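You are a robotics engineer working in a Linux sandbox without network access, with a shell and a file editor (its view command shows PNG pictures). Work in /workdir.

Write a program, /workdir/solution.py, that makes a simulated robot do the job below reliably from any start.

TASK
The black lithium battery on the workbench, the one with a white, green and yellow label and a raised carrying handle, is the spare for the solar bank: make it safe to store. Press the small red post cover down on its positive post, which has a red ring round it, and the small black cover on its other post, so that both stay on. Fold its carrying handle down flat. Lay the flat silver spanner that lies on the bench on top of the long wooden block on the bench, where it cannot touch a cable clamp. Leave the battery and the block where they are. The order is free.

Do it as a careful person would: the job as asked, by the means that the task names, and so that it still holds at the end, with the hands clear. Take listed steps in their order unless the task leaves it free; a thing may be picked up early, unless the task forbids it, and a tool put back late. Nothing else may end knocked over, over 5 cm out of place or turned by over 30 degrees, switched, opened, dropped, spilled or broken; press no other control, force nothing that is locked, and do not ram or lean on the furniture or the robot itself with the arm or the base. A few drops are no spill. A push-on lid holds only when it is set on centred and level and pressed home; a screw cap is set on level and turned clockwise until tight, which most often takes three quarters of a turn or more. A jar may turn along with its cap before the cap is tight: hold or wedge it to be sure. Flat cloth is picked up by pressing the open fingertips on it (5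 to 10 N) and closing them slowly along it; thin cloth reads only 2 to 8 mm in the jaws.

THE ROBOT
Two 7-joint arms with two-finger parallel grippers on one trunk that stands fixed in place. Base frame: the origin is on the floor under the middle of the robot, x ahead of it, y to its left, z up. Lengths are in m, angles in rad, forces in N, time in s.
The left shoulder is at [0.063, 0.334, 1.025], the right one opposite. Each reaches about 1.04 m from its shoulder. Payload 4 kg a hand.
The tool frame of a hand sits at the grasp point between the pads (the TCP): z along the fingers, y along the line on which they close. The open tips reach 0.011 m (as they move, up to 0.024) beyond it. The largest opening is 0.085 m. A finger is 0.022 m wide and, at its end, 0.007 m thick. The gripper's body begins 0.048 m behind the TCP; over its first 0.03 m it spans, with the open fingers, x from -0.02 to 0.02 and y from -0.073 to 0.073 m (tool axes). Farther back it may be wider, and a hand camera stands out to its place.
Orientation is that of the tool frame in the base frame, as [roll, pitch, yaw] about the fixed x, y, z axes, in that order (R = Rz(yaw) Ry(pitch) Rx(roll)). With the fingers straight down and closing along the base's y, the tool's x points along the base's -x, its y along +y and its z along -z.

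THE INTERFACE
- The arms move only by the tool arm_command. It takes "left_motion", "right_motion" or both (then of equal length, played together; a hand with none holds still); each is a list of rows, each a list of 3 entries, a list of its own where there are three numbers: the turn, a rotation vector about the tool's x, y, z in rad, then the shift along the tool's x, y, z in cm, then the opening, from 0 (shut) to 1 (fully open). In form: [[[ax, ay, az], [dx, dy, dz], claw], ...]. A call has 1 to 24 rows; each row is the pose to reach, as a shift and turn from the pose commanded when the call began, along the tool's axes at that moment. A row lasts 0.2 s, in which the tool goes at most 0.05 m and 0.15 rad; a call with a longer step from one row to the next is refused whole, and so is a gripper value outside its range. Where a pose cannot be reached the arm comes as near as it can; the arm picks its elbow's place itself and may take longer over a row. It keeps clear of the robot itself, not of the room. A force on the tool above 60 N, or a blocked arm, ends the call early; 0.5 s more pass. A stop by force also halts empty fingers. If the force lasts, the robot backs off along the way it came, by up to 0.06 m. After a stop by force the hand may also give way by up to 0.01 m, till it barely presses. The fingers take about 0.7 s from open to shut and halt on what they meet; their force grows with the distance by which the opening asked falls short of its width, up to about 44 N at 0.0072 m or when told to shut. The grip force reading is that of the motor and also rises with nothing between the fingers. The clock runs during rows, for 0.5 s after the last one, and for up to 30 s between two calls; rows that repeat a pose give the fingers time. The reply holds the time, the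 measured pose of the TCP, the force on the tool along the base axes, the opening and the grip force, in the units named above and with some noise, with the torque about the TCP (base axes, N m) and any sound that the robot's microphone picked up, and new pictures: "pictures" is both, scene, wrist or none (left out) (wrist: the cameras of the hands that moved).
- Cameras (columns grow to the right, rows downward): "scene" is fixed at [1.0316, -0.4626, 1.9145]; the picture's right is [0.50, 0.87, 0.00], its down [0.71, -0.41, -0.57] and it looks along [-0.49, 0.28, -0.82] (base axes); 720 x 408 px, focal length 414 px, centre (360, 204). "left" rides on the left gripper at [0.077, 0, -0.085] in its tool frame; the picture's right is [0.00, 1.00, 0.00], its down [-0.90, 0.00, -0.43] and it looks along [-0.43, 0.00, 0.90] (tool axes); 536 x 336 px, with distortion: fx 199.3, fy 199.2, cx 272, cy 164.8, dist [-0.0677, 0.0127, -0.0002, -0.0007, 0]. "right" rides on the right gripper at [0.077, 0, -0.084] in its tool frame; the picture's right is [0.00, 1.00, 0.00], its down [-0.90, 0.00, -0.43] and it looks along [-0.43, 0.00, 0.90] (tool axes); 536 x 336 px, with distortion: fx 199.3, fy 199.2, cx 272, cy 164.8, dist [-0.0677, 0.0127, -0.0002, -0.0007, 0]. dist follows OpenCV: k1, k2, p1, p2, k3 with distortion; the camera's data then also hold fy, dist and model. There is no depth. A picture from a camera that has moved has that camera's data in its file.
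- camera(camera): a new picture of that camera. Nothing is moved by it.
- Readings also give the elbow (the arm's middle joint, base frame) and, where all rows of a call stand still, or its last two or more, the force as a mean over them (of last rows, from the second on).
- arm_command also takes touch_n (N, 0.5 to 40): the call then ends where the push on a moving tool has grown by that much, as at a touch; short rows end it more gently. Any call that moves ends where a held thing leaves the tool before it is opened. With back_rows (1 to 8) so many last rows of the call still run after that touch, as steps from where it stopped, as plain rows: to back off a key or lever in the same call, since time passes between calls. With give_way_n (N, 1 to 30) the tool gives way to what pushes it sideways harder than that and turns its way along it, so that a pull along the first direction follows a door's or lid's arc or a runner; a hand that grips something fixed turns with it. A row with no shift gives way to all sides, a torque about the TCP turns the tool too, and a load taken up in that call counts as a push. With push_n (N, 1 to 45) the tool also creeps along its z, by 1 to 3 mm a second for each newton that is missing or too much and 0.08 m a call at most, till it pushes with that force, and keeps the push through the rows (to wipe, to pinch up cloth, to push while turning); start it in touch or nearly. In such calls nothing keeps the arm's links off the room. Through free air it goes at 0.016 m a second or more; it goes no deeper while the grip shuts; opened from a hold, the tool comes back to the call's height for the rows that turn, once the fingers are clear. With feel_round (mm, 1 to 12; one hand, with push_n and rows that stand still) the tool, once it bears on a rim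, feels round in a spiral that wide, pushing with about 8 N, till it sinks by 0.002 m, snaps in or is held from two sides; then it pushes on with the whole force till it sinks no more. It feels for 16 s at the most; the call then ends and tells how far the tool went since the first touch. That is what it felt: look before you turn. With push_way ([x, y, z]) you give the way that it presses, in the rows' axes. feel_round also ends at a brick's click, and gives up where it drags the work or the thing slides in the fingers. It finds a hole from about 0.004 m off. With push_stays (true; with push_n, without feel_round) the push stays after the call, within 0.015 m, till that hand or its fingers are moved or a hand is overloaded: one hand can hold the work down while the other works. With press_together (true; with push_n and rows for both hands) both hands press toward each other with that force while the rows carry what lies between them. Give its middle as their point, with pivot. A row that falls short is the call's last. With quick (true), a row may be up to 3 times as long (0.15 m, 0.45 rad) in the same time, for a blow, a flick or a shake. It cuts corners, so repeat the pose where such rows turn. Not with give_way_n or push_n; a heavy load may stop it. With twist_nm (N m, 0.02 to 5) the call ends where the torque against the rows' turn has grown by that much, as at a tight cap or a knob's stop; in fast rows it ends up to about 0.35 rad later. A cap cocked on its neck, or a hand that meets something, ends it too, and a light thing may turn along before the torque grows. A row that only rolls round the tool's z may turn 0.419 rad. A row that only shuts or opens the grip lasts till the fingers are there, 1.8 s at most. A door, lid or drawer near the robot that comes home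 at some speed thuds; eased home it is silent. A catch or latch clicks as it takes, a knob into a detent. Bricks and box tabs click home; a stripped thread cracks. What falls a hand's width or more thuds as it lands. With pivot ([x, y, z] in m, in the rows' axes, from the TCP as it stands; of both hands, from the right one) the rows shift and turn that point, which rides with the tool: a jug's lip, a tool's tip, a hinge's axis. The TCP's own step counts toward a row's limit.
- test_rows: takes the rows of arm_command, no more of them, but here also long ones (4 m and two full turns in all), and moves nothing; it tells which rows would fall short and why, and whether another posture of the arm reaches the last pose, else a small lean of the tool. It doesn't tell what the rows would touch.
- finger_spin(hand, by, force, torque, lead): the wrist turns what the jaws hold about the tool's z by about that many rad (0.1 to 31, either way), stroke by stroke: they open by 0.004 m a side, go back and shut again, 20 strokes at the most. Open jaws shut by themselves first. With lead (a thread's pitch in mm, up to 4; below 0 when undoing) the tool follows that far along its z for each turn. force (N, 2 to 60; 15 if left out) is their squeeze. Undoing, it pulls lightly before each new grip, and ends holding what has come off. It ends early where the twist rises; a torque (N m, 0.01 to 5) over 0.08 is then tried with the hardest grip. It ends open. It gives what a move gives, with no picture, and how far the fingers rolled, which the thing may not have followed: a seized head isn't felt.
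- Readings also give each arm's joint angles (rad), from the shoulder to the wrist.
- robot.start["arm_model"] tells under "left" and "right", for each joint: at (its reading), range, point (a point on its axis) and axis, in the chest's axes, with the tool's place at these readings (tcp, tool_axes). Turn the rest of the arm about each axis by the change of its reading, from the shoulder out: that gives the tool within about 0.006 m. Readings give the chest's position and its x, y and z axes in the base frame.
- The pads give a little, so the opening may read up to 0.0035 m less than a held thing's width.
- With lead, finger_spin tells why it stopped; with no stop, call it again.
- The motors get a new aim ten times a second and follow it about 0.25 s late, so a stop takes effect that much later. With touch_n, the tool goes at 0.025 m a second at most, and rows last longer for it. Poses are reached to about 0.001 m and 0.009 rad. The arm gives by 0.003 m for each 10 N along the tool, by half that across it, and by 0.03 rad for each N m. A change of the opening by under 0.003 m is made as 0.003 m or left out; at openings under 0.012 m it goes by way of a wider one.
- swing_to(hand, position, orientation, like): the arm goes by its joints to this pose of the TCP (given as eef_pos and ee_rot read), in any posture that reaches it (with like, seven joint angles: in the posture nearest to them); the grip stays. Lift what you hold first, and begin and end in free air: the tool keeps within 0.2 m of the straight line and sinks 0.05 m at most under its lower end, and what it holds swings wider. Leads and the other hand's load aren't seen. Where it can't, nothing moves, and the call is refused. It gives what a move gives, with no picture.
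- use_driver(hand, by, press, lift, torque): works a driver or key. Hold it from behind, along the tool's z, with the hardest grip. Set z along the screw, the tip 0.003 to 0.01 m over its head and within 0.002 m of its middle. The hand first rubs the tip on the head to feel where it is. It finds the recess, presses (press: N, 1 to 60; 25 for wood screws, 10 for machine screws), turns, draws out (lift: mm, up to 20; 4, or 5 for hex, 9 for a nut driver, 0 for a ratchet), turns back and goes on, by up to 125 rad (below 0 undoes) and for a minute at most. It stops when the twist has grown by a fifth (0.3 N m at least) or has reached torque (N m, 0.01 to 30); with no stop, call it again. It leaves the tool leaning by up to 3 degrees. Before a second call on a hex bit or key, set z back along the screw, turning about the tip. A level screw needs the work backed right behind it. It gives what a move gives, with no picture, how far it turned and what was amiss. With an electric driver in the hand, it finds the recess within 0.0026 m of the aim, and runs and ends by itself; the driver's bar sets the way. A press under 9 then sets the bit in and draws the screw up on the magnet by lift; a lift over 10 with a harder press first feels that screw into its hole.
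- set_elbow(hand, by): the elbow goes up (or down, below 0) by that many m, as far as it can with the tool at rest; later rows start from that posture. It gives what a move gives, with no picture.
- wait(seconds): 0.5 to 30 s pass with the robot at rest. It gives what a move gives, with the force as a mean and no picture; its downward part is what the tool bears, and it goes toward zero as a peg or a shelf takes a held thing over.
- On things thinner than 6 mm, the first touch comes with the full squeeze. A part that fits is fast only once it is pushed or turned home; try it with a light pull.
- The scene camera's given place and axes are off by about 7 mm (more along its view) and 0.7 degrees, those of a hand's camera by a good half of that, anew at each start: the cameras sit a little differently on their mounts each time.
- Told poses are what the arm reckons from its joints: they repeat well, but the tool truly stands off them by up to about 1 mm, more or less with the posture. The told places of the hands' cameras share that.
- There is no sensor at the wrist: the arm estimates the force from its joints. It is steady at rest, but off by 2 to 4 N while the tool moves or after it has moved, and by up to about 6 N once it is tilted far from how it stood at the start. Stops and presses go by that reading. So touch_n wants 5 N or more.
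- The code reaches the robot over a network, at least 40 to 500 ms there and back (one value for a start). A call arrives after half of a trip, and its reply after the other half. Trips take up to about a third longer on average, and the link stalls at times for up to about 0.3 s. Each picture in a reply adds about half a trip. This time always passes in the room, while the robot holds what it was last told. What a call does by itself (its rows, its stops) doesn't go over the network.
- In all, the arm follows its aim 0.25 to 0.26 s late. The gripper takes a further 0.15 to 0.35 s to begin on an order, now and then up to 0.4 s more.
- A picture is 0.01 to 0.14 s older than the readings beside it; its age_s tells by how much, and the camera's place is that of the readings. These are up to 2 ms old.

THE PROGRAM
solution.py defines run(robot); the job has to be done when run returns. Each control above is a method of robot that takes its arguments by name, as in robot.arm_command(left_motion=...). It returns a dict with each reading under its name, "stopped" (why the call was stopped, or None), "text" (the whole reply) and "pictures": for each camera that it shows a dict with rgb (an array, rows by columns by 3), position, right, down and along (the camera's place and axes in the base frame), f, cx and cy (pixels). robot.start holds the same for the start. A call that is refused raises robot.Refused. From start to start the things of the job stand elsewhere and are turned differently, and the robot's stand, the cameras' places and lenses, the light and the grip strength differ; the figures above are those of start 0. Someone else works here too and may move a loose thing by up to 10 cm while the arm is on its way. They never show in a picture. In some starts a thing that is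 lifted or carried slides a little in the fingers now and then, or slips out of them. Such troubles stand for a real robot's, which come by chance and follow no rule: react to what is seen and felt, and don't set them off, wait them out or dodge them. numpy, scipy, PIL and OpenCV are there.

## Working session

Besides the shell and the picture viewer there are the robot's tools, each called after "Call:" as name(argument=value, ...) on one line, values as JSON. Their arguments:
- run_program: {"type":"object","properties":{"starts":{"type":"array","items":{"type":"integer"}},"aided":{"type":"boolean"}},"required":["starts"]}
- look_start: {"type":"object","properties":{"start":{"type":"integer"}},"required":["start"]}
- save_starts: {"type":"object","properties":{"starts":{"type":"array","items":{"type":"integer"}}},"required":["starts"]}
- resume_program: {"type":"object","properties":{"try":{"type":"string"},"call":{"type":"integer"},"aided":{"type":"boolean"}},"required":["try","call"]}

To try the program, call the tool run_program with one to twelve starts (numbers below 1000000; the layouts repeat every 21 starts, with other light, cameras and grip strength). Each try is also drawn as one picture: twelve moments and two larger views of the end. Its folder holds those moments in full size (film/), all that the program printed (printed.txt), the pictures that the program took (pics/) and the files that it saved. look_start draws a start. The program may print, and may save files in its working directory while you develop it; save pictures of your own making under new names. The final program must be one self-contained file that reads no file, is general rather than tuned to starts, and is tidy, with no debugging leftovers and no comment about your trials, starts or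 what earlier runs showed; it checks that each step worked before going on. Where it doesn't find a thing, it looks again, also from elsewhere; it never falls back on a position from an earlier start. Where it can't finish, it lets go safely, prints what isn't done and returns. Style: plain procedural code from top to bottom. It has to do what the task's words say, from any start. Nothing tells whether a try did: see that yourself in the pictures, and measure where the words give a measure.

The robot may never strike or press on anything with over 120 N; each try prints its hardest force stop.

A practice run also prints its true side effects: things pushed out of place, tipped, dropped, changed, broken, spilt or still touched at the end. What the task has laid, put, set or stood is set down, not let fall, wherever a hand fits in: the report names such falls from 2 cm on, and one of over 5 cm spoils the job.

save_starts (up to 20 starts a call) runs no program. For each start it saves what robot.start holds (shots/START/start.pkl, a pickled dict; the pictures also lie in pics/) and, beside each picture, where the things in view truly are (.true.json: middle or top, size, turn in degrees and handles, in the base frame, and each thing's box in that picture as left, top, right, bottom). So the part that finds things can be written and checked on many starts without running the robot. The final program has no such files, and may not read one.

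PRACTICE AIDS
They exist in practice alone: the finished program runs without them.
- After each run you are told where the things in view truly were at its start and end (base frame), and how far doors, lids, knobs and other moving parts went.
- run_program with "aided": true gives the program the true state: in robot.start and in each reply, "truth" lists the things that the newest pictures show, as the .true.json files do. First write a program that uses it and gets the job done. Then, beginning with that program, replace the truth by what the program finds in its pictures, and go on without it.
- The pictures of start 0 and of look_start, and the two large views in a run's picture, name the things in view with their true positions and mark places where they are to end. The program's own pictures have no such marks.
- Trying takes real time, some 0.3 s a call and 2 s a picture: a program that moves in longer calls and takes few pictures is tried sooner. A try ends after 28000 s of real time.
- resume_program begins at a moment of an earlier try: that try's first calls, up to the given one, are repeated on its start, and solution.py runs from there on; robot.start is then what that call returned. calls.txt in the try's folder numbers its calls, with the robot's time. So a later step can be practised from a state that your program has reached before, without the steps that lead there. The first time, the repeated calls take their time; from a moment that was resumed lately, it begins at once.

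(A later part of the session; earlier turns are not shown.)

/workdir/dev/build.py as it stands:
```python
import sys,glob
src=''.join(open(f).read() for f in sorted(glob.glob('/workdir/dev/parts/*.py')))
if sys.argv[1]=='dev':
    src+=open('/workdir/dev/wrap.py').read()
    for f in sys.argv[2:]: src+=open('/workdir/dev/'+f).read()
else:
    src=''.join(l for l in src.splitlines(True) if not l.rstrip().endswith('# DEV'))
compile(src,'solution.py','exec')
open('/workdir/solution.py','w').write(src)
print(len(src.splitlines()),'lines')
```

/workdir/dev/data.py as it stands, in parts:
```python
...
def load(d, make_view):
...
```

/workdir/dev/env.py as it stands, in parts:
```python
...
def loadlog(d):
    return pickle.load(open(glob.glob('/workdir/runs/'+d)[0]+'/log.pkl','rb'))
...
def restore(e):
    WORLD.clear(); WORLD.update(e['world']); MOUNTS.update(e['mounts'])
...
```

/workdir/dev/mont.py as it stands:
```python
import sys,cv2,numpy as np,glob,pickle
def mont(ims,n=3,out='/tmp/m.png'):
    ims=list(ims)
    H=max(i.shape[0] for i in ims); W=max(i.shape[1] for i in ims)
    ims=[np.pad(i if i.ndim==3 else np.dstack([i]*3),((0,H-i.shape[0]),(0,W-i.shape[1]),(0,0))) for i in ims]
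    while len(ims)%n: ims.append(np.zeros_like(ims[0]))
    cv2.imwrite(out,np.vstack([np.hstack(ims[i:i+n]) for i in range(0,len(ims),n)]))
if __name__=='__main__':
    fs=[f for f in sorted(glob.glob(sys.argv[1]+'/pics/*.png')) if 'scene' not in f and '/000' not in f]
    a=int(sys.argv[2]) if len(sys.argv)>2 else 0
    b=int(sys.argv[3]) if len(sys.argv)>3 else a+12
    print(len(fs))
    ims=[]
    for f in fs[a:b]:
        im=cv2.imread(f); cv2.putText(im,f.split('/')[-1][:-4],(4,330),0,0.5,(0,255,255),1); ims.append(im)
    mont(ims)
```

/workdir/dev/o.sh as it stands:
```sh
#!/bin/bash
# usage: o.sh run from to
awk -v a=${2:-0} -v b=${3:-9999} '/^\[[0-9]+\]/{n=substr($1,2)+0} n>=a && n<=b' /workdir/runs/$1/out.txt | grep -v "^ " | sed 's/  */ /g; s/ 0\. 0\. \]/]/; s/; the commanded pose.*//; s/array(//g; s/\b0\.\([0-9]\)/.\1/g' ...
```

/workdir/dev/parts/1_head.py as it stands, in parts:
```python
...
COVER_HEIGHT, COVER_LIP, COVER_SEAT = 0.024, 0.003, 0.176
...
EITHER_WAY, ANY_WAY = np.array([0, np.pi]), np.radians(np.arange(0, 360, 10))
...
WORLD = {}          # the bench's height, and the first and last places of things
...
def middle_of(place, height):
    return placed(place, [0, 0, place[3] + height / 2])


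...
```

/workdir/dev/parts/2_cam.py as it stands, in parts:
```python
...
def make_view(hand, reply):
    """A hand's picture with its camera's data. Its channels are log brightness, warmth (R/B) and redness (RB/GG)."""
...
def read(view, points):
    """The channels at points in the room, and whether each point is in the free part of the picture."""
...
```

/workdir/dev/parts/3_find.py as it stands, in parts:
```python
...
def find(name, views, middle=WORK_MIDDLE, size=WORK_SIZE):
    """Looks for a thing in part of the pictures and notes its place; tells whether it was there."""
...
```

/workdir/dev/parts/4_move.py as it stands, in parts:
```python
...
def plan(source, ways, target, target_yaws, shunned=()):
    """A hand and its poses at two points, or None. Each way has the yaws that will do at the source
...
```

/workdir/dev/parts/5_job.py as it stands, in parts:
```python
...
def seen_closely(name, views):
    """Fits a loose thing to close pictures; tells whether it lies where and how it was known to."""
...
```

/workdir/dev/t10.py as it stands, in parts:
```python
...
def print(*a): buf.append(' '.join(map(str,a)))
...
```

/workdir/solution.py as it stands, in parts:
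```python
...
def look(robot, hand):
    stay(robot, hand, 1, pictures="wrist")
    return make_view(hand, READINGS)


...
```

Call:
run_program(starts=[79,80,81,82,83,84,85,86,87,88,89,90])

```text
start 79: the program ran to its end; ended at 296 s after 140 calls; force stops 0; side effects: none; picture: runs/021_start79/film.png
truly, at the start (base frame, m): lithium battery middle [0.56, 0.15, 0.917], turned 180.0 degrees; handle of battery zero four two one middle [0.572, 0.15, 1.056], turned to 90.0 degrees (shut 0.0, open 92.0); spanner middle [0.502, -0.21, 0.823], turned -144.0 degrees; long wood block middle [0.604, -0.537, 0.839], turned -10.0 degrees; gauge button of battery zero four two one middle [0.51, 0.114, 1.012], slid to -0.0 (shut 0.0, open 0.002)
truly, at the end (base frame, m): lithium battery middle [0.56, 0.15, 0.917], turned 180.0 degrees; handle of battery zero four two one middle [0.612, 0.15, 1.016], turned to -0.0 degrees (shut 0.0, open 92.0); spanner middle [0.604, -0.537, 0.861], turned 170.0 degrees; long wood block middle [0.604, -0.537, 0.839], turned -10.0 degrees; gauge button of battery zero four two one middle [0.51, 0.114, 1.012], slid to -0.0 (shut 0.0, open 0.002); red post cover middle [0.504, 0.021, 1.008], turned -72.0 degrees; black post cover middle [0.504, 0.279, 1.008], turned -111.0 degrees
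truly, parts that move: handle of battery zero four two one turns from 0 (shut) to 92 (open) degrees: 90 at the start, -0 to 90 on the way, -0 at the end; gauge button of battery zero four two one slides from 0 (shut) to 2 (open) mm: -0 at the start, -0 to -0 on the way, -0 at the end; wing nut of the left red link clamp turns from 0 (shut) to 180 (open) degrees: 0 at the start, 0 to 0 on the way, 0 at the end; multimeter dial turns from -50 (shut) to 50 (open) degrees: 0 at the start, 0 to 0 on the way, 0 at the end; wing nut of the left black link clamp turns from 0 (shut) to 180 (open) degrees: 0 at the start, 0 to 0 on the way, 0 at the end; wing nut of the black inverter clamp turns from 0 (shut) to 180 (open) degrees: 0 at the start, 0 to 0 on the way, 0 at the end; wing nut of the right red link clamp turns from 0 (shut) to 180 (open) degrees: -0 at the start, -0 to -0 on the way, -0 at the end; right bench drawer slides from 0 (shut) to 360 (open) mm: 0 at the start, 0 to 0 on the way, 0 at the end
Done.

start 80: the program ran to its end; ended at 335 s after 158 calls; force stops 0; side effects: none; picture: runs/021_start80/film.png
truly, at the start (base frame, m): lithium battery middle [0.429, 0.347, 0.917], turned -11.0 degrees; handle of battery zero four two one middle [0.417, 0.349, 1.056], turned to 90.0 degrees (shut 0.0, open 92.0); spanner middle [0.385, 0.029, 0.823], turned -96.0 degrees; long wood block middle [0.57, -0.294, 0.839], turned -15.0 degrees; gauge button of battery zero four two one middle [0.485, 0.373, 1.012], slid to -0.0 (shut 0.0, open 0.002)
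truly, at the end (base frame, m): lithium battery middle [0.429, 0.347, 0.917], turned -11.0 degrees; handle of battery zero four two one middle [0.378, 0.357, 1.016], turned to -0.0 degrees (shut 0.0, open 92.0); spanner middle [0.571, -0.293, 0.861], turned 164.0 degrees; long wood block middle [0.57, -0.294, 0.839], turned -15.0 degrees; gauge button of battery zero four two one middle [0.485, 0.373, 1.012], slid to -0.0 (shut 0.0, open 0.002); black post cover middle [0.459, 0.21, 1.008], turned -130.0 degrees
truly, parts that move: handle of battery zero four two one turns from 0 (shut) to 92 (open) degrees: 90 at the start, -0 to 90 on the way, -0 at the end; gauge button of battery zero four two one slides from 0 (shut) to 2 (open) mm: -0 at the start, -0 to -0 on the way, -0 at the end; wing nut of the left red link clamp turns from 0 (shut) to 180 (open) degrees: 0 at the start, 0 to 0 on the way, 0 at the end; wing nut of the left black link clamp turns from 0 (shut) to 180 (open) degrees: 0 at the start, 0 to 0 on the way, 0 at the end; multimeter dial turns from -50 (shut) to 50 (open) degrees: 0 at the start, 0 to 0 on the way, 0 at the end; wing nut of the black inverter clamp turns from 0 (shut) to 180 (open) degrees: 0 at the start, 0 to 0 on the way, 0 at the end; wing nut of the right red link clamp turns from 0 (shut) to 180 (open) degrees: -0 at the start, -0 to -0 on the way, -0 at the end; wing nut of the right black link clamp turns from 0 (shut) to 180 (open) degrees: -0 at the start, -0 to -0 on the way, -0 at the end
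Not done: the red cover is not on its post.

start 81: the program ran to its end; ended at 298 s after 137 calls; force stops 0; side effects: none; picture: runs/021_start81/film.png
truly, at the start (base frame, m): lithium battery middle [0.591, 0.165, 0.917], turned 159.0 degrees; handle of battery zero four two one middle [0.602, 0.16, 1.056], turned to 90.0 degrees (shut 0.0, open 92.0); spanner middle [0.668, -0.197, 0.823], turned -174.0 degrees; long wood block middle [0.562, -0.364, 0.839], turned -136.0 degrees; gauge button of battery zero four two one middle [0.532, 0.149, 1.012], slid to -0.0 (shut 0.0, open 0.002)
truly, at the end (base frame, m): lithium battery middle [0.591, 0.165, 0.917], turned 159.0 degrees; handle of battery zero four two one middle [0.64, 0.146, 1.016], turned to -0.0 degrees (shut 0.0, open 92.0); spanner middle [0.562, -0.363, 0.861], turned -137.0 degrees; long wood block middle [0.562, -0.364, 0.839], turned -136.0 degrees; gauge button of battery zero four two one middle [0.532, 0.149, 1.012], slid to -0.0 (shut 0.0, open 0.002); red post cover middle [0.493, 0.064, 1.008], turned -71.0 degrees; black post cover middle [0.584, 0.305, 1.008], turned -110.0 degrees
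truly, parts that move: handle of battery zero four two one turns from 0 (shut) to 92 (open) degrees: 90 at the start, -0 to 90 on the way, -0 at the end; gauge button of battery zero four two one slides from 0 (shut) to 2 (open) mm: -0 at the start, -0 to -0 on the way, -0 at the end; wing nut of the left red link clamp turns from 0 (shut) to 180 (open) degrees: 0 at the start, 0 to 0 on the way, 0 at the end; multimeter dial turns from -50 (shut) to 50 (open) degrees: 0 at the start, 0 to 0 on the way, 0 at the end; wing nut of the left black link clamp turns from 0 (shut) to 180 (open) degrees: 0 at the start, 0 to 0 on the way, 0 at the end; wing nut of the black inverter clamp turns from 0 (shut) to 180 (open) degrees: 0 at the start, 0 to 0 on the way, 0 at the end; wing nut of the right red link clamp turns from 0 (shut) to 180 (open) degrees: -0 at the start, -0 to -0 on the way, -0 at the end; wing nut of the right black link clamp turns from 0 (shut) to 180 (open) degrees: -0 at the start, -0 to -0 on the way, -0 at the end
Done.

start 82: the program ran to its end; ended at 322 s after 146 calls; force stops 0; side effects: none; picture: runs/021_start82/film.png
truly, at the start (base frame, m): lithium battery middle [0.49, 0.192, 0.917], turned -163.0 degrees; handle of battery zero four two one middle [0.502, 0.195, 1.056], turned to 90.0 degrees (shut 0.0, open 92.0); spanner middle [0.543, -0.262, 0.823], turned 158.0 degrees; long wood block middle [0.506, -0.533, 0.839], turned -143.0 degrees; gauge button of battery zero four two one middle [0.453, 0.143, 1.012], slid to -0.0 (shut 0.0, open 0.002); red post cover middle [0.54, -0.12, 0.832], turned -90.0 degrees
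truly, at the end (base frame, m): lithium battery middle [0.49, 0.192, 0.917], turned -163.0 degrees; handle of battery zero four two one middle [0.54, 0.207, 1.016], turned to -0.0 degrees (shut 0.0, open 92.0); spanner middle [0.506, -0.533, 0.861], turned -143.0 degrees; long wood block middle [0.506, -0.533, 0.839], turned -143.0 degrees; black post cover middle [0.399, 0.299, 1.008], turned -140.0 degrees; gauge button of battery zero four two one middle [0.453, 0.143, 1.012], slid to -0.0 (shut 0.0, open 0.002); red post cover middle [0.474, 0.052, 1.008], turned -71.0 degrees
truly, parts that move: handle of battery zero four two one turns from 0 (shut) to 92 (open) degrees: 90 at the start, -0 to 90 on the way, -0 at the end; gauge button of battery zero four two one slides from 0 (shut) to 2 (open) mm: -0 at the start, -0 to -0 on the way, -0 at the end; multimeter dial turns from -50 (shut) to 50 (open) degrees: 0 at the start, 0 to 0 on the way, 0 at the end; wing nut of the left red link clamp turns from 0 (shut) to 180 (open) degrees: 0 at the start, 0 to 0 on the way, 0 at the end; wing nut of the left black link clamp turns from 0 (shut) to 180 (open) degrees: 0 at the start, 0 to 0 on the way, 0 at the end; wing nut of the black inverter clamp turns from 0 (shut) to 180 (open) degrees: 0 at the start, 0 to 0 on the way, 0 at the end; wing nut of the right red link clamp turns from 0 (shut) to 180 (open) degrees: -0 at the start, -0 to -0 on the way, -0 at the end; wing nut of the right black link clamp turns from 0 (shut) to 180 (open) degrees: -0 at the start, -0 to -0 on the way, -0 at the end
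Done.

start 83: the program ran to its end; ended at 287 s after 139 calls; force stops 0; side effects: none; picture: runs/021_start83/film.png
truly, at the start (base frame, m): lithium battery middle [0.56, 0.1, 0.917], turned 180.0 degrees; handle of battery zero four two one middle [0.572, 0.1, 1.056], turned to 90.0 degrees (shut 0.0, open 92.0); spanner middle [0.565, -0.242, 0.823], turned 9.0 degrees; long wood block middle [0.506, -0.428, 0.839], turned 179.0 degrees; gauge button of battery zero four two one middle [0.51, 0.064, 1.012], slid to -0.0 (shut 0.0, open 0.002)
truly, at the end (base frame, m): lithium battery middle [0.56, 0.1, 0.917], turned 180.0 degrees; handle of battery zero four two one middle [0.612, 0.1, 1.016], turned to -0.0 degrees (shut 0.0, open 92.0); spanner middle [0.507, -0.428, 0.861], turned -1.0 degrees; long wood block middle [0.506, -0.428, 0.839], turned 179.0 degrees; black post cover middle [0.504, 0.229, 1.008], turned -110.0 degrees; red post cover middle [0.504, -0.029, 1.008], turned -83.0 degrees; gauge button of battery zero four two one middle [0.51, 0.064, 1.012], slid to -0.0 (shut 0.0, open 0.002)
truly, parts that move: handle of battery zero four two one turns from 0 (shut) to 92 (open) degrees: 90 at the start, -0 to 90 on the way, -0 at the end; gauge button of battery zero four two one slides from 0 (shut) to 2 (open) mm: -0 at the start, -0 to -0 on the way, -0 at the end; wing nut of the left red link clamp turns from 0 (shut) to 180 (open) degrees: 0 at the start, 0 to 0 on the way, 0 at the end; multimeter dial turns from -50 (shut) to 50 (open) degrees: 0 at the start, 0 to 0 on the way, 0 at the end; wing nut of the left black link clamp turns from 0 (shut) to 180 (open) degrees: 0 at the start, 0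 to 0 on the way, 0 at the end; wing nut of the black inverter clamp turns from 0 (shut) to 180 (open) degrees: 0 at the start, 0 to 0 on the way, 0 at the end; wing nut of the right red link clamp turns from 0 (shut) to 180 (open) degrees: -0 at the start, -0 to -0 on the way, -0 at the end; right bench drawer slides from 0 (shut) to 360 (open) mm: 0 at the start, 0 to 0 on the way, 0 at the end
Done.

start 84: the program ran to its end; ended at 382 s after 167 calls; force stops 0; side effects: none; picture: runs/021_start84/film.png
truly, at the start (base frame, m): lithium battery middle [0.575, 0.011, 0.917], turned 4.0 degrees; handle of battery zero four two one middle [0.563, 0.01, 1.056], turned to 90.0 degrees (shut 0.0, open 92.0); spanner middle [0.567, -0.303, 0.823], turned 174.0 degrees; long wood block middle [0.571, -0.58, 0.839], turned 96.0 degrees
truly, at the end (base frame, m): lithium battery middle [0.575, 0.011, 0.917], turned 4.0 degrees; handle of battery zero four two one middle [0.523, 0.007, 1.016], turned to -0.0 degrees (shut 0.0, open 92.0); spanner middle [0.571, -0.581, 0.861], turned 97.0 degrees; long wood block middle [0.571, -0.58, 0.839], turned 96.0 degrees; red post cover middle [0.621, 0.144, 1.008], turned -100.0 degrees; gauge button of battery zero four two one middle [0.622, 0.051, 1.012], slid to -0.0 (shut 0.0, open 0.002); black post cover middle [0.641, -0.113, 1.008], turned -130.0 degrees
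truly, parts that move: handle of battery zero four two one turns from 0 (shut) to 92 (open) degrees: 90 at the start, -0 to 90 on the way, -0 at the end; wing nut of the left red link clamp turns from 0 (shut) to 180 (open) degrees: 0 at the start, 0 to 0 on the way, 0 at the end; multimeter dial turns from -50 (shut) to 50 (open) degrees: 0 at the start, 0 to 0 on the way, 0 at the end; wing nut of the left black link clamp turns from 0 (shut) to 180 (open) degrees: 0 at the start, 0 to 0 on the way, 0 at the end; gauge button of battery zero four two one slides from 0 (shut) to 2 (open) mm: -0 at the start, -0 to -0 on the way, -0 at the end; wing nut of the black inverter clamp turns from 0 (shut) to 180 (open) degrees: 0 at the start, 0 to 0 on the way, 0 at the end; wing nut of the right red link clamp turns from 0 (shut) to 180 (open) degrees: -0 at the start, -0 to -0 on the way, -0 at the end; right bench drawer slides from 0 (shut) to 360 (open) mm: 0 at the start, 0 to 0 on the way, 0 at the end
Done.

start 85: the program ran to its end; ended at 443 s after 182 calls; force stops 0; side effects: none; picture: runs/021_start85/film.png
truly, at the start (base frame, m): lithium battery middle [0.592, 0.209, 0.917], turned 178.0 degrees; handle of battery zero four two one middle [0.604, 0.208, 1.056], turned to 90.0 degrees (shut 0.0, open 92.0); spanner middle [0.588, -0.203, 0.823], turned 6.0 degrees; long wood block middle [0.573, -0.419, 0.839], turned 7.0 degrees; gauge button of battery zero four two one middle [0.541, 0.175, 1.012], slid to -0.0 (shut 0.0, open 0.002)
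truly, at the end (base frame, m): lithium battery middle [0.592, 0.209, 0.917], turned 178.0 degrees; handle of battery zero four two one middle [0.644, 0.207, 1.016], turned to -0.0 degrees (shut 0.0, open 92.0); spanner middle [0.572, -0.418, 0.861], turned 7.0 degrees; long wood block middle [0.573, -0.419, 0.839], turned 7.0 degrees; gauge button of battery zero four two one middle [0.541, 0.175, 1.012], slid to -0.0 (shut 0.0, open 0.002); red post cover middle [0.531, 0.082, 1.008], turned 7.0 degrees; black post cover middle [0.541, 0.34, 1.008], turned -141.0 degrees
truly, parts that move: handle of battery zero four two one turns from 0 (shut) to 92 (open) degrees: 90 at the start, -0 to 90 on the way, -0 at the end; gauge button of battery zero four two one slides from 0 (shut) to 2 (open) mm: -0 at the start, -0 to -0 on the way, -0 at the end; wing nut of the left red link clamp turns from 0 (shut) to 180 (open) degrees: 0 at the start, 0 to 0 on the way, 0 at the end; multimeter dial turns from -50 (shut) to 50 (open) degrees: 0 at the start, 0 to 0 on the way, 0 at the end; wing nut of the left black link clamp turns from 0 (shut) to 180 (open) degrees: 0 at the start, 0 to 0 on the way, 0 at the end; wing nut of the black inverter clamp turns from 0 (shut) to 180 (open) degrees: 0 at the start, 0 to 0 on the way, 0 at the end; wing nut of the right red link clamp turns from 0 (shut) to 180 (open) degrees: -0 at the start, -0 to -0 on the way, -0 at the end; right bench drawer slides from 0 (shut) to 360 (open) mm: 0 at the start, 0 to 0 on the way, 0 at the end
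Done.

start 86: the program ran to its end; ended at 374 s after 164 calls; force stops 0; side effects: none; picture: runs/021_start86/film.png
truly, at the start (base frame, m): lithium battery middle [0.56, 0.15, 0.917], turned 180.0 degrees; handle of battery zero four two one middle [0.572, 0.15, 1.056], turned to 90.0 degrees (shut 0.0, open 92.0); spanner middle [0.481, -0.121, 0.823], turned -87.0 degrees; long wood block middle [0.624, -0.332, 0.839], turned -87.0 degrees; gauge button of battery zero four two one middle [0.51, 0.114, 1.012], slid to -0.0 (shut 0.0, open 0.002)
truly, at the end (base frame, m): lithium battery middle [0.56, 0.15, 0.917], turned 180.0 degrees; handle of battery zero four two one middle [0.612, 0.15, 1.016], turned to -0.0 degrees (shut 0.0, open 92.0); spanner middle [0.621, -0.332, 0.861], turned -87.0 degrees; long wood block middle [0.624, -0.332, 0.839], turned -87.0 degrees; gauge button of battery zero four two one middle [0.51, 0.114, 1.012], slid to -0.0 (shut 0.0, open 0.002); red post cover middle [0.504, 0.021, 1.008], turned -72.0 degrees; black post cover middle [0.504, 0.279, 1.008], turned -124.0 degrees
truly, parts that move: handle of battery zero four two one turns from 0 (shut) to 92 (open) degrees: 90 at the start, -0 to 90 on the way, -0 at the end; gauge button of battery zero four two one slides from 0 (shut) to 2 (open) mm: -0 at the start, -0 to -0 on the way, -0 at the end; wing nut of the left red link clamp turns from 0 (shut) to 180 (open) degrees: 0 at the start, 0 to 0 on the way, 0 at the end; multimeter dial turns from -50 (shut) to 50 (open) degrees: 0 at the start, 0 to 0 on the way, 0 at the end; wing nut of the left black link clamp turns from 0 (shut) to 180 (open) degrees: 0 at the start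, 0 to 0 on the way, 0 at the end; wing nut of the black inverter clamp turns from 0 (shut) to 180 (open) degrees: 0 at the start, 0 to 0 on the way, 0 at the end; wing nut of the right red link clamp turns from 0 (shut) to 180 (open) degrees: -0 at the start, -0 to -0 on the way, -0 at the end; right bench drawer slides from 0 (shut) to 360 (open) mm: 0 at the start, 0 to 0 on the way, 0 at the end
Done.

start 87: the program ran to its end; ended at 341 s after 158 calls; force stops 0; side effects: none; picture: runs/021_start87/film.png
truly, at the start (base frame, m): lithium battery middle [0.56, 0.15, 0.917], turned 180.0 degrees; handle of battery zero four two one middle [0.572, 0.15, 1.056], turned to 90.0 degrees (shut 0.0, open 92.0); spanner middle [0.475, -0.198, 0.823], turned 97.0 degrees; long wood block middle [0.575, -0.482, 0.839], turned 117.0 degrees; gauge button of battery zero four two one middle [0.51, 0.114, 1.012], slid to -0.0 (shut 0.0, open 0.002)
truly, at the end (base frame, m): lithium battery middle [0.56, 0.15, 0.917], turned 180.0 degrees; handle of battery zero four two one middle [0.612, 0.15, 1.016], turned to -0.0 degrees (shut 0.0, open 92.0); spanner middle [0.575, -0.483, 0.861], turned -63.0 degrees; long wood block middle [0.575, -0.482, 0.839], turned 117.0 degrees; gauge button of battery zero four two one middle [0.51, 0.114, 1.012], slid to -0.0 (shut 0.0, open 0.002); red post cover middle [0.504, 0.021, 1.008], turned -74.0 degrees; black post cover middle [0.504, 0.279, 1.008], turned 163.0 degrees
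truly, parts that move: handle of battery zero four two one turns from 0 (shut) to 92 (open) degrees: 90 at the start, -0 to 90 on the way, -0 at the end; gauge button of battery zero four two one slides from 0 (shut) to 2 (open) mm: -0 at the start, -0 to -0 on the way, -0 at the end; wing nut of the left red link clamp turns from 0 (shut) to 180 (open) degrees: 0 at the start, 0 to 0 on the way, 0 at the end; multimeter dial turns from -50 (shut) to 50 (open) degrees: 0 at the start, 0 to 0 on the way, 0 at the end; wing nut of the left black link clamp turns from 0 (shut) to 180 (open) degrees: 0 at the start, 0 to 0 on the way, 0 at the end; wing nut of the black inverter clamp turns from 0 (shut) to 180 (open) degrees: 0 at the start, 0 to 0 on the way, 0 at the end; wing nut of the right red link clamp turns from 0 (shut) to 180 (open) degrees: -0 at the start, -0 to -0 on the way, -0 at the end; right bench drawer slides from 0 (shut) to 360 (open) mm: 0 at the start, 0 to 0 on the way, 0 at the end
Done.

start 88: the program ran to its end; ended at 363 s after 165 calls; force stops 0; side effects: none; picture: runs/021_start88/film.png
truly, at the start (base frame, m): lithium battery middle [0.56, 0.15, 0.917], turned 180.0 degrees; handle of battery zero four two one middle [0.572, 0.15, 1.056], turned to 90.0 degrees (shut 0.0, open 92.0); spanner middle [0.524, -0.14, 0.823], turned -75.0 degrees; long wood block middle [0.589, -0.529, 0.839], turned 104.0 degrees; gauge button of battery zero four two one middle [0.51, 0.114, 1.012], slid to -0.0 (shut 0.0, open 0.002)
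truly, at the end (base frame, m): lithium battery middle [0.56, 0.15, 0.917], turned 180.0 degrees; handle of battery zero four two one middle [0.612, 0.15, 1.016], turned to -0.0 degrees (shut 0.0, open 92.0); spanner middle [0.588, -0.528, 0.861], turned 104.0 degrees; long wood block middle [0.589, -0.529, 0.839], turned 104.0 degrees; gauge button of battery zero four two one middle [0.51, 0.114, 1.012], slid to -0.0 (shut 0.0, open 0.002); black post cover middle [0.504, 0.279, 1.008], turned -122.0 degrees; red post cover middle [0.504, 0.021, 1.008], turned -72.0 degrees
truly, parts that move: handle of battery zero four two one turns from 0 (shut) to 92 (open) degrees: 90 at the start, -0 to 90 on the way, -0 at the end; gauge button of battery zero four two one slides from 0 (shut) to 2 (open) mm: -0 at the start, -0 to -0 on the way, -0 at the end; wing nut of the left red link clamp turns from 0 (shut) to 180 (open) degrees: 0 at the start, 0 to 0 on the way, 0 at the end; multimeter dial turns from -50 (shut) to 50 (open) degrees: 0 at the start, 0 to 0 on the way, 0 at the end; wing nut of the left black link clamp turns from 0 (shut) to 180 (open) degrees: 0 at the start, 0 to 0 on the way, 0 at the end; wing nut of the black inverter clamp turns from 0 (shut) to 180 (open) degrees: 0 at the start, 0 to 0 on the way, 0 at the end; wing nut of the right red link clamp turns from 0 (shut) to 180 (open) degrees: -0 at the start, -0 to -0 on the way, -0 at the end; wing nut of the right black link clamp turns from 0 (shut) to 180 (open) degrees: -0 at the start, -0 to -0 on the way, -0 at the end
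Done.

start 89: the program ran to its end; ended at 376 s after 159 calls; force stops 0; side effects: none; picture: runs/021_start89/film.png
truly, at the start (base frame, m): lithium battery middle [0.61, 0.15, 0.917], turned 180.0 degrees; handle of battery zero four two one middle [0.622, 0.15, 1.056], turned to 90.0 degrees (shut 0.0, open 92.0); spanner middle [0.553, -0.19, 0.823], turned 161.0 degrees; long wood block middle [0.632, -0.538, 0.839], turned -44.0 degrees; gauge button of battery zero four two one middle [0.56, 0.114, 1.012], slid to -0.0 (shut 0.0, open 0.002)
truly, at the end (base frame, m): lithium battery middle [0.61, 0.15, 0.917], turned 180.0 degrees; handle of battery zero four two one middle [0.662, 0.15, 1.016], turned to -0.0 degrees (shut 0.0, open 92.0); spanner middle [0.632, -0.538, 0.861], turned 135.0 degrees; long wood block middle [0.632, -0.538, 0.839], turned -44.0 degrees; red post cover middle [0.554, 0.021, 1.008], turned -71.0 degrees; gauge button of battery zero four two one middle [0.56, 0.114, 1.012], slid to -0.0 (shut 0.0, open 0.002); black post cover middle [0.554, 0.279, 1.008], turned -112.0 degrees
truly, parts that move: handle of battery zero four two one turns from 0 (shut) to 92 (open) degrees: 90 at the start, -0 to 90 on the way, -0 at the end; gauge button of battery zero four two one slides from 0 (shut) to 2 (open) mm: -0 at the start, -0 to -0 on the way, -0 at the end; wing nut of the left red link clamp turns from 0 (shut) to 180 (open) degrees: 0 at the start, 0 to 0 on the way, 0 at the end; multimeter dial turns from -50 (shut) to 50 (open) degrees: 0 at the start, 0 to 0 on the way, 0 at the end; wing nut of the left black link clamp turns from 0 (shut) to 180 (open) degrees: 0 at the start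, 0 to 0 on the way, 0 at the end; wing nut of the black inverter clamp turns from 0 (shut) to 180 (open) degrees: 0 at the start, 0 to 0 on the way, 0 at the end; wing nut of the right red link clamp turns from 0 (shut) to 180 (open) degrees: -0 at the start, -0 to -0 on the way, -0 at the end; right bench drawer slides from 0 (shut) to 360 (open) mm: 0 at the start, 0 to 0 on the way, 0 at the end
Done.

start 90: the program ran to its end; ended at 395 s after 157 calls; force stops 0; side effects: none; picture: runs/021_start90/film.png
truly, at the start (base frame, m): lithium battery middle [0.57, 0.022, 0.917], turned 174.0 degrees; handle of battery zero four two one middle [0.582, 0.021, 1.056], turned to 90.0 degrees (shut 0.0, open 92.0); spanner middle [0.573, -0.319, 0.823], turned -4.0 degrees; long wood block middle [0.613, -0.619, 0.839], turned 10.0 degrees; gauge button of battery zero four two one middle [0.517, -0.009, 1.012], slid to -0.0 (shut 0.0, open 0.002)
truly, at the end (base frame, m): lithium battery middle [0.57, 0.022, 0.917], turned 174.0 degrees; handle of battery zero four two one middle [0.622, 0.017, 1.016], turned to -0.0 degrees (shut 0.0, open 92.0); spanner middle [0.614, -0.619, 0.861], turned 11.0 degrees; long wood block middle [0.613, -0.619, 0.839], turned 10.0 degrees; black post cover middle [0.527, 0.156, 1.008], turned -110.0 degrees; gauge button of battery zero four two one middle [0.517, -0.009, 1.012], slid to -0.0 (shut 0.0, open 0.002); red post cover middle [0.502, -0.101, 1.008], turned -25.0 degrees
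truly, parts that move: handle of battery zero four two one turns from 0 (shut) to 92 (open) degrees: 90 at the start, -0 to 90 on the way, -0 at the end; gauge button of battery zero four two one slides from 0 (shut) to 2 (open) mm: -0 at the start, -0 to -0 on the way, -0 at the end; wing nut of the left red link clamp turns from 0 (shut) to 180 (open) degrees: 0 at the start, 0 to 0 on the way, 0 at the end; multimeter dial turns from -50 (shut) to 50 (open) degrees: 0 at the start, 0 to 0 on the way, 0 at the end; wing nut of the left black link clamp turns from 0 (shut) to 180 (open) degrees: 0 at the start, 0 to 0 on the way, 0 at the end; wing nut of the black inverter clamp turns from 0 (shut) to 180 (open) degrees: 0 at the start, 0 to 0 on the way, 0 at the end; wing nut of the right red link clamp turns from 0 (shut) to 180 (open) degrees: -0 at the start, -0 to -0 on the way, -0 at the end; right bench drawer slides from 0 (shut) to 360 (open) mm: 0 at the start, 0 to 0 on the way, 0 at the end
Done.
```

```bash
cd /workdir && tail -62 runs/021_start80/calls.txt | cut -c1-110 | awk '{printf "%s | ", $0} NR%3==0{print ""}'; ls runs/021_start80/pics | grep png | tail -14 | tr '\n' ' '
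```

```text
97 211.7 s arm_command | 98 215.9 s arm_command | 99 218.1 s arm_command | 
100 218.8 s arm_command | 101 219.6 s arm_command | 102 223.6 s arm_command | 
103 224.3 s arm_command | 104 225.7 s arm_command | 105 228.6 s arm_command | 
106 229.6 s arm_command | 107 231.8 s arm_command | 108 233.6 s arm_command | 
109 237.2 s arm_command | 110 237.9 s arm_command | 111 239.5 s arm_command | 
112 240.5 s arm_command | 113 241.4 s arm_command | 114 242.4 s arm_command | 
115 244.3 s arm_command | 116 250.2 s arm_command | 117 252.6 s arm_command | 
118 253.5 s arm_command | 119 256.9 s arm_command | 120 265.1 s arm_command | 
121 267.8 s arm_command | 122 268.6 s arm_command | 123 270.6 s arm_command | 
124 272.3 s arm_command | 125 273.7 s arm_command | 126 275.2 s arm_command | 
127 277.4 s arm_command | 128 279.5 s arm_command | 129 280.3 s arm_command | 
130 281.6 s arm_command | 131 282.4 s arm_command | 132 284.2 s arm_command | 
133 284.9 s arm_command | 134 286.4 s arm_command | 135 287.1 s arm_command | 
136 291.8 s arm_command | 137 295.1 s arm_command | 138 297.2 s arm_command | 
139 298.0 s arm_command | 140 298.7 s arm_command | 141 302.7 s arm_command | 
142 303.5 s arm_command | 143 306.1 s arm_command | 144 309.8 s arm_command | 
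145 312.4 s swing_to | 146 315.3 s arm_command | 147 316.8 s arm_command | 
148 318.2 s arm_command | 149 319.0 s arm_command | 150 320.6 s arm_command | 
151 321.3 s arm_command | 152 322.7 s arm_command | 153 323.5 s arm_command | 
154 326.2 s arm_command | 155 328.8 s arm_command | 156 330.4 s swing_to | 
157 332.6 s arm_command | 158 334.6 s arm_command | 109_left.png 127_left.png 129_left.png 137_left.png 159_left.png 161_left.png 163_left.png 166_left.png 171_left.png 174_left.png 179_right.png 181_right.png 184_right.png 186_right.png 
```

View /workdir/runs/021_start80/film.png

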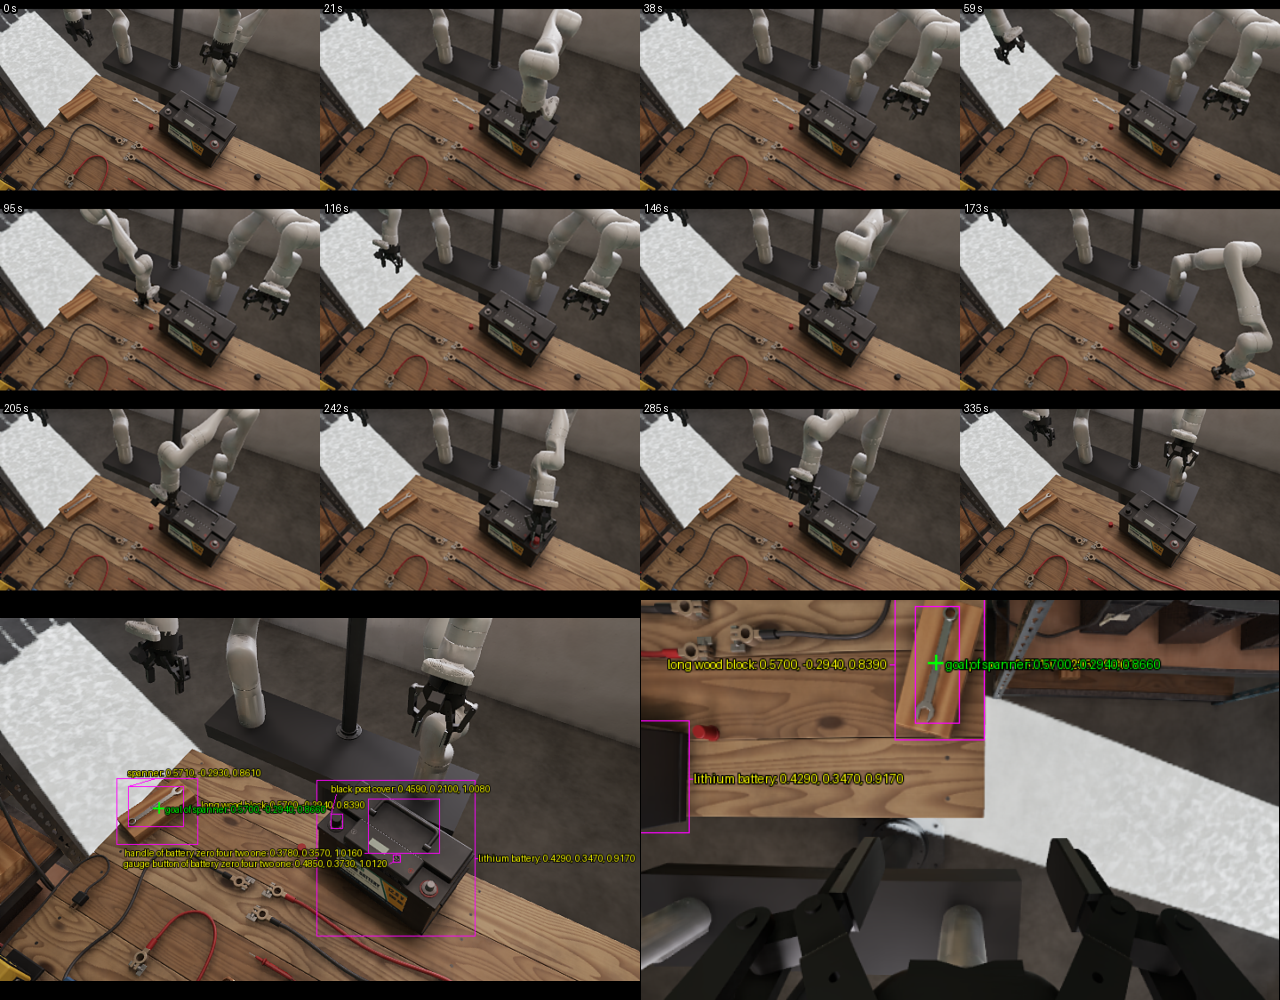

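```bash
cd /workdir && cp solution.py dev/final_v1.py && sed -i '/^    look(robot, hand)  # DEV$/d' dev/parts/5_job.py && grep -c "look(robot, hand)  # DEV" dev/parts/*.py; python3 dev/build.py dev
```

```text
dev/parts/1_head.py:0
dev/parts/2_cam.py:0
dev/parts/3_find.py:0
dev/parts/4_move.py:0
dev/parts/5_job.py:0
1285 lines
```

Call:
run_program(starts=[80], aided=true)

```text
start 80: the program ran to its end; ended at 450 s after 231 calls; force stops 0; side effects: none; picture: runs/022_start80/film.png
truly, at the start (base frame, m): lithium battery middle [0.429, 0.347, 0.917], turned -11.0 degrees; handle of battery zero four two one middle [0.417, 0.349, 1.056], turned to 90.0 degrees (shut 0.0, open 92.0); spanner middle [0.385, 0.029, 0.823], turned -96.0 degrees; long wood block middle [0.57, -0.294, 0.839], turned -15.0 degrees; gauge button of battery zero four two one middle [0.485, 0.373, 1.012], slid to -0.0 (shut 0.0, open 0.002)
truly, at the end (base frame, m): lithium battery middle [0.429, 0.347, 0.917], turned -11.0 degrees; handle of battery zero four two one middle [0.378, 0.357, 1.016], turned to -0.0 degrees (shut 0.0, open 92.0); spanner middle [0.57, -0.293, 0.861], turned 165.0 degrees; long wood block middle [0.57, -0.294, 0.839], turned -15.0 degrees; gauge button of battery zero four two one middle [0.485, 0.373, 1.012], slid to -0.0 (shut 0.0, open 0.002); black post cover middle [0.459, 0.21, 1.008], turned -149.0 degrees; red post cover middle [0.509, 0.463, 1.008], turned -160.0 degrees
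truly, parts that move: handle of battery zero four two one turns from 0 (shut) to 92 (open) degrees: 90 at the start, -0 to 90 on the way, -0 at the end; gauge button of battery zero four two one slides from 0 (shut) to 2 (open) mm: -0 at the start, -0 to -0 on the way, -0 at the end; wing nut of the left red link clamp turns from 0 (shut) to 180 (open) degrees: 0 at the start, 0 to 0 on the way, 0 at the end; wing nut of the left black link clamp turns from 0 (shut) to 180 (open) degrees: 0 at the start, 0 to 0 on the way, 0 at the end; multimeter dial turns from -50 (shut) to 50 (open) degrees: 0 at the start, 0 to 0 on the way, 0 at the end; wing nut of the black inverter clamp turns from 0 (shut) to 180 (open) degrees: 0 at the start, 0 to 0 on the way, 0 at the end; wing nut of the right red link clamp turns from 0 (shut) to 180 (open) degrees: -0 at the start, -0 to -0 on the way, -0 at the end; wing nut of the right black link clamp turns from 0 (shut) to 180 (open) degrees: -0 at the start, -0 to -0 on the way, -0 at the end
Done.
calls 231 slips 3
```

```bash
cd /workdir && python3 - <<'EOF'
import cv2,numpy as np
ims=[cv2.imread('runs/021_start80/pics/%s_left.png'%n) for n in ('129','137','171','174')]
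ims=[cv2.resize((255*(im[60:280,162:382]/255.)**0.7).astype(np.uint8),None,fx=1.6,fy=1.6,interpolation=cv2.INTER_CUBIC) for im in ims]
cv2.imwrite('/tmp/m.png',np.hstack(ims))
EOF
python3 dev/sumr.py '022_*'; bash dev/o.sh 022_start80 100 231 | grep "plan\|ways\|close\|touch\|felt\|pressed" | cut -c1-140
```

```text
80: P Pg SLIP@70 Pg SLIP@90 Pg SLIP@114 Pg down1 e1 P h-0.9 Pg t1 <snap> top-0.5 Pg t0 <snap> top-1.6 e1 Done.(231)
[110] touch True .8202 [.0001 .0005 .0015]
[123] plan -1.28 ['right', [ .54, -.25, .88, .06, 0. ]), [ .57, -.29, .88, -.27, 0. ])]
[155] plan -.16 ['left', [ .44, .35, 1.08, -.19, 0. ]), [ .37, .36, 1.05, -.19, 0. ])]
[161] battery close [-.5 .7 0. ] .52
[167] plan -.18 ['left', [.48, .7 , .85, .7 , 0. ]), [ .46, .21, 1.03, -.35, 0. ])]
[172] close [.4791 .7001 0.] 1.09
[174] ways -.67 [1.11 .71 .71 .63 .47 .72 .72 .68 .48]
[174] close [.4788 .7 0.] 1.14
[176] touch True .8196 [ .0001 -.0006 -.0105]
[181] battery close [-1.9 .7 0. ] .61
[184] first touch [ .0005 -.0001 .0012] [.0, -.4, .3]
[185] pressed [ .0007 -.0002 -.0001] [-1.4, 2.1, 18.7]
[191] plan -1.11 ['left', [.49, .12, .85, 1.57, .75]), [.5 , .46, 1.03, .35, .75])]
[197] close [.4907 .1325 0.] 1.13
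[199] ways -.30 [.94 .57 .53 .47 .58 .58 .42 .47 .54]
[199] close [.4909 .1318 0.] .78
[201] touch True .8200 [ .0003 -.0002 -.0027]
[206] battery close [.1 .5 0. ] .44
[208] first touch [-.0003 0. .0004] [-4.3, .4, 1.8]
[209] pressed [-.0006 -.0001 -.0016] [-14.0, -2.9, 18.5]
```

View /tmp/m.png

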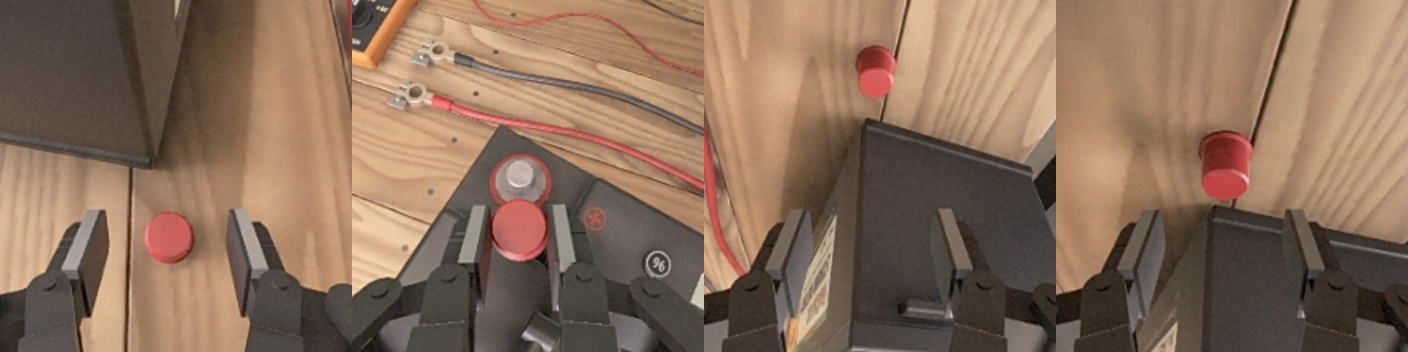

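```bash
cd /workdir && cat runs/021_start80/pics/174_left.json | head -c 700; echo; cat dev/env.py; cat > dev/t35.py <<'EOF'
exec(open("/workdir/dev/env.py").read())
import json
L=loadlog('022_start80')['log']; restore(L[190])
def pic(n):
    d='/workdir/runs/021_start80/pics/%s_left'%n
    j=json.load(open(d+'.json')); p={k:np.array(v) if isinstance(v,list) else v for k,v in j.items()}
    p['rgb']=cv2.imread(d+'.png')[...,::-1].copy()
    e=[e for e in L if e['r'].get('pictures') and 'left' in e['r']['pictures']][0]['r']
    q=e['pictures']['left']; R0=Rotation.from_euler('xyz',e['left_ee_rot']).as_matrix(); C0=np.column_stack([q[k] for k in ('right','down','along')])
    C=np.column_stack([p[k] for k in ('right','down','along')]); R=C@C0.T@R0
    tcp=p['position']+R@R0.T@(np.array(e['left_eef_pos'])-q['position'])
    z=R[:,2]; print(n,tcp.round(3),'z',z.round(2))
    return make_view('left',dict(pictures=dict(left=p),left_eef_pos=tcp,left_ee_rot=Rotation.from_matrix(R).as_euler('xyz'),left_opening=0.051 if n in('171','174') else 0.085))
V=[pic(n) for n in ('159','161','163','166')]
find('red',V,WORLD['red'],(0.5,0.6))
V=[pic(n) for n in ('171','174')]
print(seen_closely('red',V[:1]),seen_closely('red',V),WORLD['red'])
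EOF
python3 dev/t35.py
```

```text
{"position": [0.5001, 0.0146, 0.934], "right": [-0.9845, -0.1755, 0.0022], "down": [-0.1156, 0.6582, 0.7438], "along": [-0.132, 0.7321, -0.6684], "f": 199.3, "cx": 272.0, "cy": 164.8, "fy": 199.2, "dist": [-0.0677, 0.0127, -0.0002, -0.0007, 0], "model": "radial", "age_s": 0.018}
import sys,glob,pickle,time,numpy as np
sys.path.insert(0,'/workdir/dev')
from mont import mont
exec(''.join(open(f).read() for f in sorted(glob.glob('/workdir/dev/parts/*.py'))))
np.set_printoptions(precision=4,suppress=True,linewidth=200)
def loadlog(d):
    return pickle.load(open(glob.glob('/workdir/runs/'+d)[0]+'/log.pkl','rb'))
def hand_of(e):
    return e['kw'].get('hand') or ('left' if 'left_motion' in e['kw'] else 'right')
def restore(e):
    WORLD.clear(); WORLD.update(e['world']); MOUNTS.update(e['mounts'])
def view_of(e):
    restore(e); return make_view(hand_of(e),e['r'])
def truth(e):
    return {t['name']:t for t in e['r'].get('truth') or []}
159 [0.387 0.056 1.018] z [ 0.39  0.   -0.92]
161 [0.507 0.055 1.018] z [ 0.39 -0.01 -0.92]
163 [0.507 0.195 1.128] z [ 0.39 -0.   -0.92]
166 [0.387 0.195 1.128] z [ 0.39 -0.   -0.92]
  cover red [0.4801 0.1242 0.     0.     0.    ] [1.02 0.27 0.13]
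  cover red [ 0.2401 -0.1269  0.      0.038   0.    ] [-0. -0. -0.]
  cover red [0.5037 0.4193 0.     0.19   0.    ] [0.12 0.02 0.02]
171 [0.482 0.117 0.969] z [-0.07  0.39 -0.92]
174 [0.482 0.117 0.885] z [-0.07  0.38 -0.92]
  close [0.4801 0.1247 0.     0.     0.    ] 1.15
  ways 0.11 [1.11 0.79 1.11 1.11 1.11 0.88 1.09 1.09 1.09]
  close [0.4791 0.1249 1.7381 0.     1.5708] 1.06
True False [0.4791 0.1249 1.7381 0.     1.5708]
```

```bash
cd /workdir && python3 - <<'EOF'
import glob,re,numpy as np
lying=[];up=[]
for d in sorted(glob.glob('runs/01[3-9]_*')+glob.glob('runs/02*')):
    try: O=open(d+'/out.txt').read()
    except: continue
    for m in re.finditer(r'ways (-?[\d.]+) \[([^\]]*)\]',O):
        f=np.array(m.group(2).split(),float)
        if len(f)!=9: continue
        g=f[1:].max()-f[0]
        (lying if g>=0 else up).append((round(g,2),d[5:8]+'/'+d.split('start')[1]))
print('lying',sorted(lying)); print('upright',len(up),sorted(up)[-12:])
EOF
cat > dev/t36.py <<'EOF'
exec(open("/workdir/dev/env.py").read())
L=loadlog('022_start80')['log']; restore(L[190])
goal=middle_of(WORLD['red at first'],COVER_HEIGHT)
for yaw in np.arange(8)*np.pi/4:
    ways=[([yaw + turn], angle) for turn, angle in ((0, 1.05), (np.pi, -1.05))]
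    plan(goal,ways,goal,ANY_WAY)
EOF
python3 dev/t36.py
```

```text
lying [(np.float64(0.02), '019/64'), (np.float64(0.03), '013/24'), (np.float64(0.04), '013/24'), (np.float64(0.07), '014/36'), (np.float64(0.07), '014/36'), (np.float64(0.08), '014/29'), (np.float64(0.09), '014/22'), (np.float64(0.11), '014/29'), (np.float64(0.13), '014/22'), (np.float64(0.14), '013/27'), (np.float64(0.14), '014/29'), (np.float64(0.19), '014/22'), (np.float64(0.19), '014/33'), (np.float64(0.2), '019/64'), (np.float64(0.21), '014/29'), (np.float64(0.21), '014/36'), (np.float64(0.22), '014/29'), (np.float64(0.25), '014/33'), (np.float64(0.29), '014/33'), (np.float64(0.29), '019/66'), (np.float64(0.34), '019/66'), (np.float64(0.44), '014/36'), (np.float64(0.47), '014/36')]
upright 121 [(np.float64(-0.11), '016/53'), (np.float64(-0.1), '017/53'), (np.float64(-0.08), '013/22'), (np.float64(-0.06), '013/22'), (np.float64(-0.05), '013/22'), (np.float64(-0.05), '013/22'), (np.float64(-0.05), '013/22'), (np.float64(-0.03), '013/22'), (np.float64(-0.03), '013/22'), (np.float64(-0.02), '013/22'), (np.float64(-0.02), '013/22'), (np.float64(-0.01), '013/22')]
  plan -2.74 ['left', array([ 0.5 ,  0.13,  0.85,  0.  , -0.3 ]), array([0.48, 0.12, 0.85, 0.87, 0.75])]
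  plan -inf None
  plan -inf None
  plan -inf None
  plan -inf None
  plan -2.32 ['left', array([0.48, 0.12, 0.85, 0.79, 0.75]), array([ 0.5 ,  0.13,  0.85, -0.52, -0.3 ])]
  plan -1.60 ['left', array([ 0.49,  0.12,  0.85, -1.57, -0.4 ]), array([0.49, 0.12, 0.85, 1.57, 0.65])]
  plan -1.80 ['left', array([ 0.5 ,  0.13,  0.85, -0.79, -0.4 ]), array([0.49, 0.12, 0.85, 1.57, 0.65])]
```

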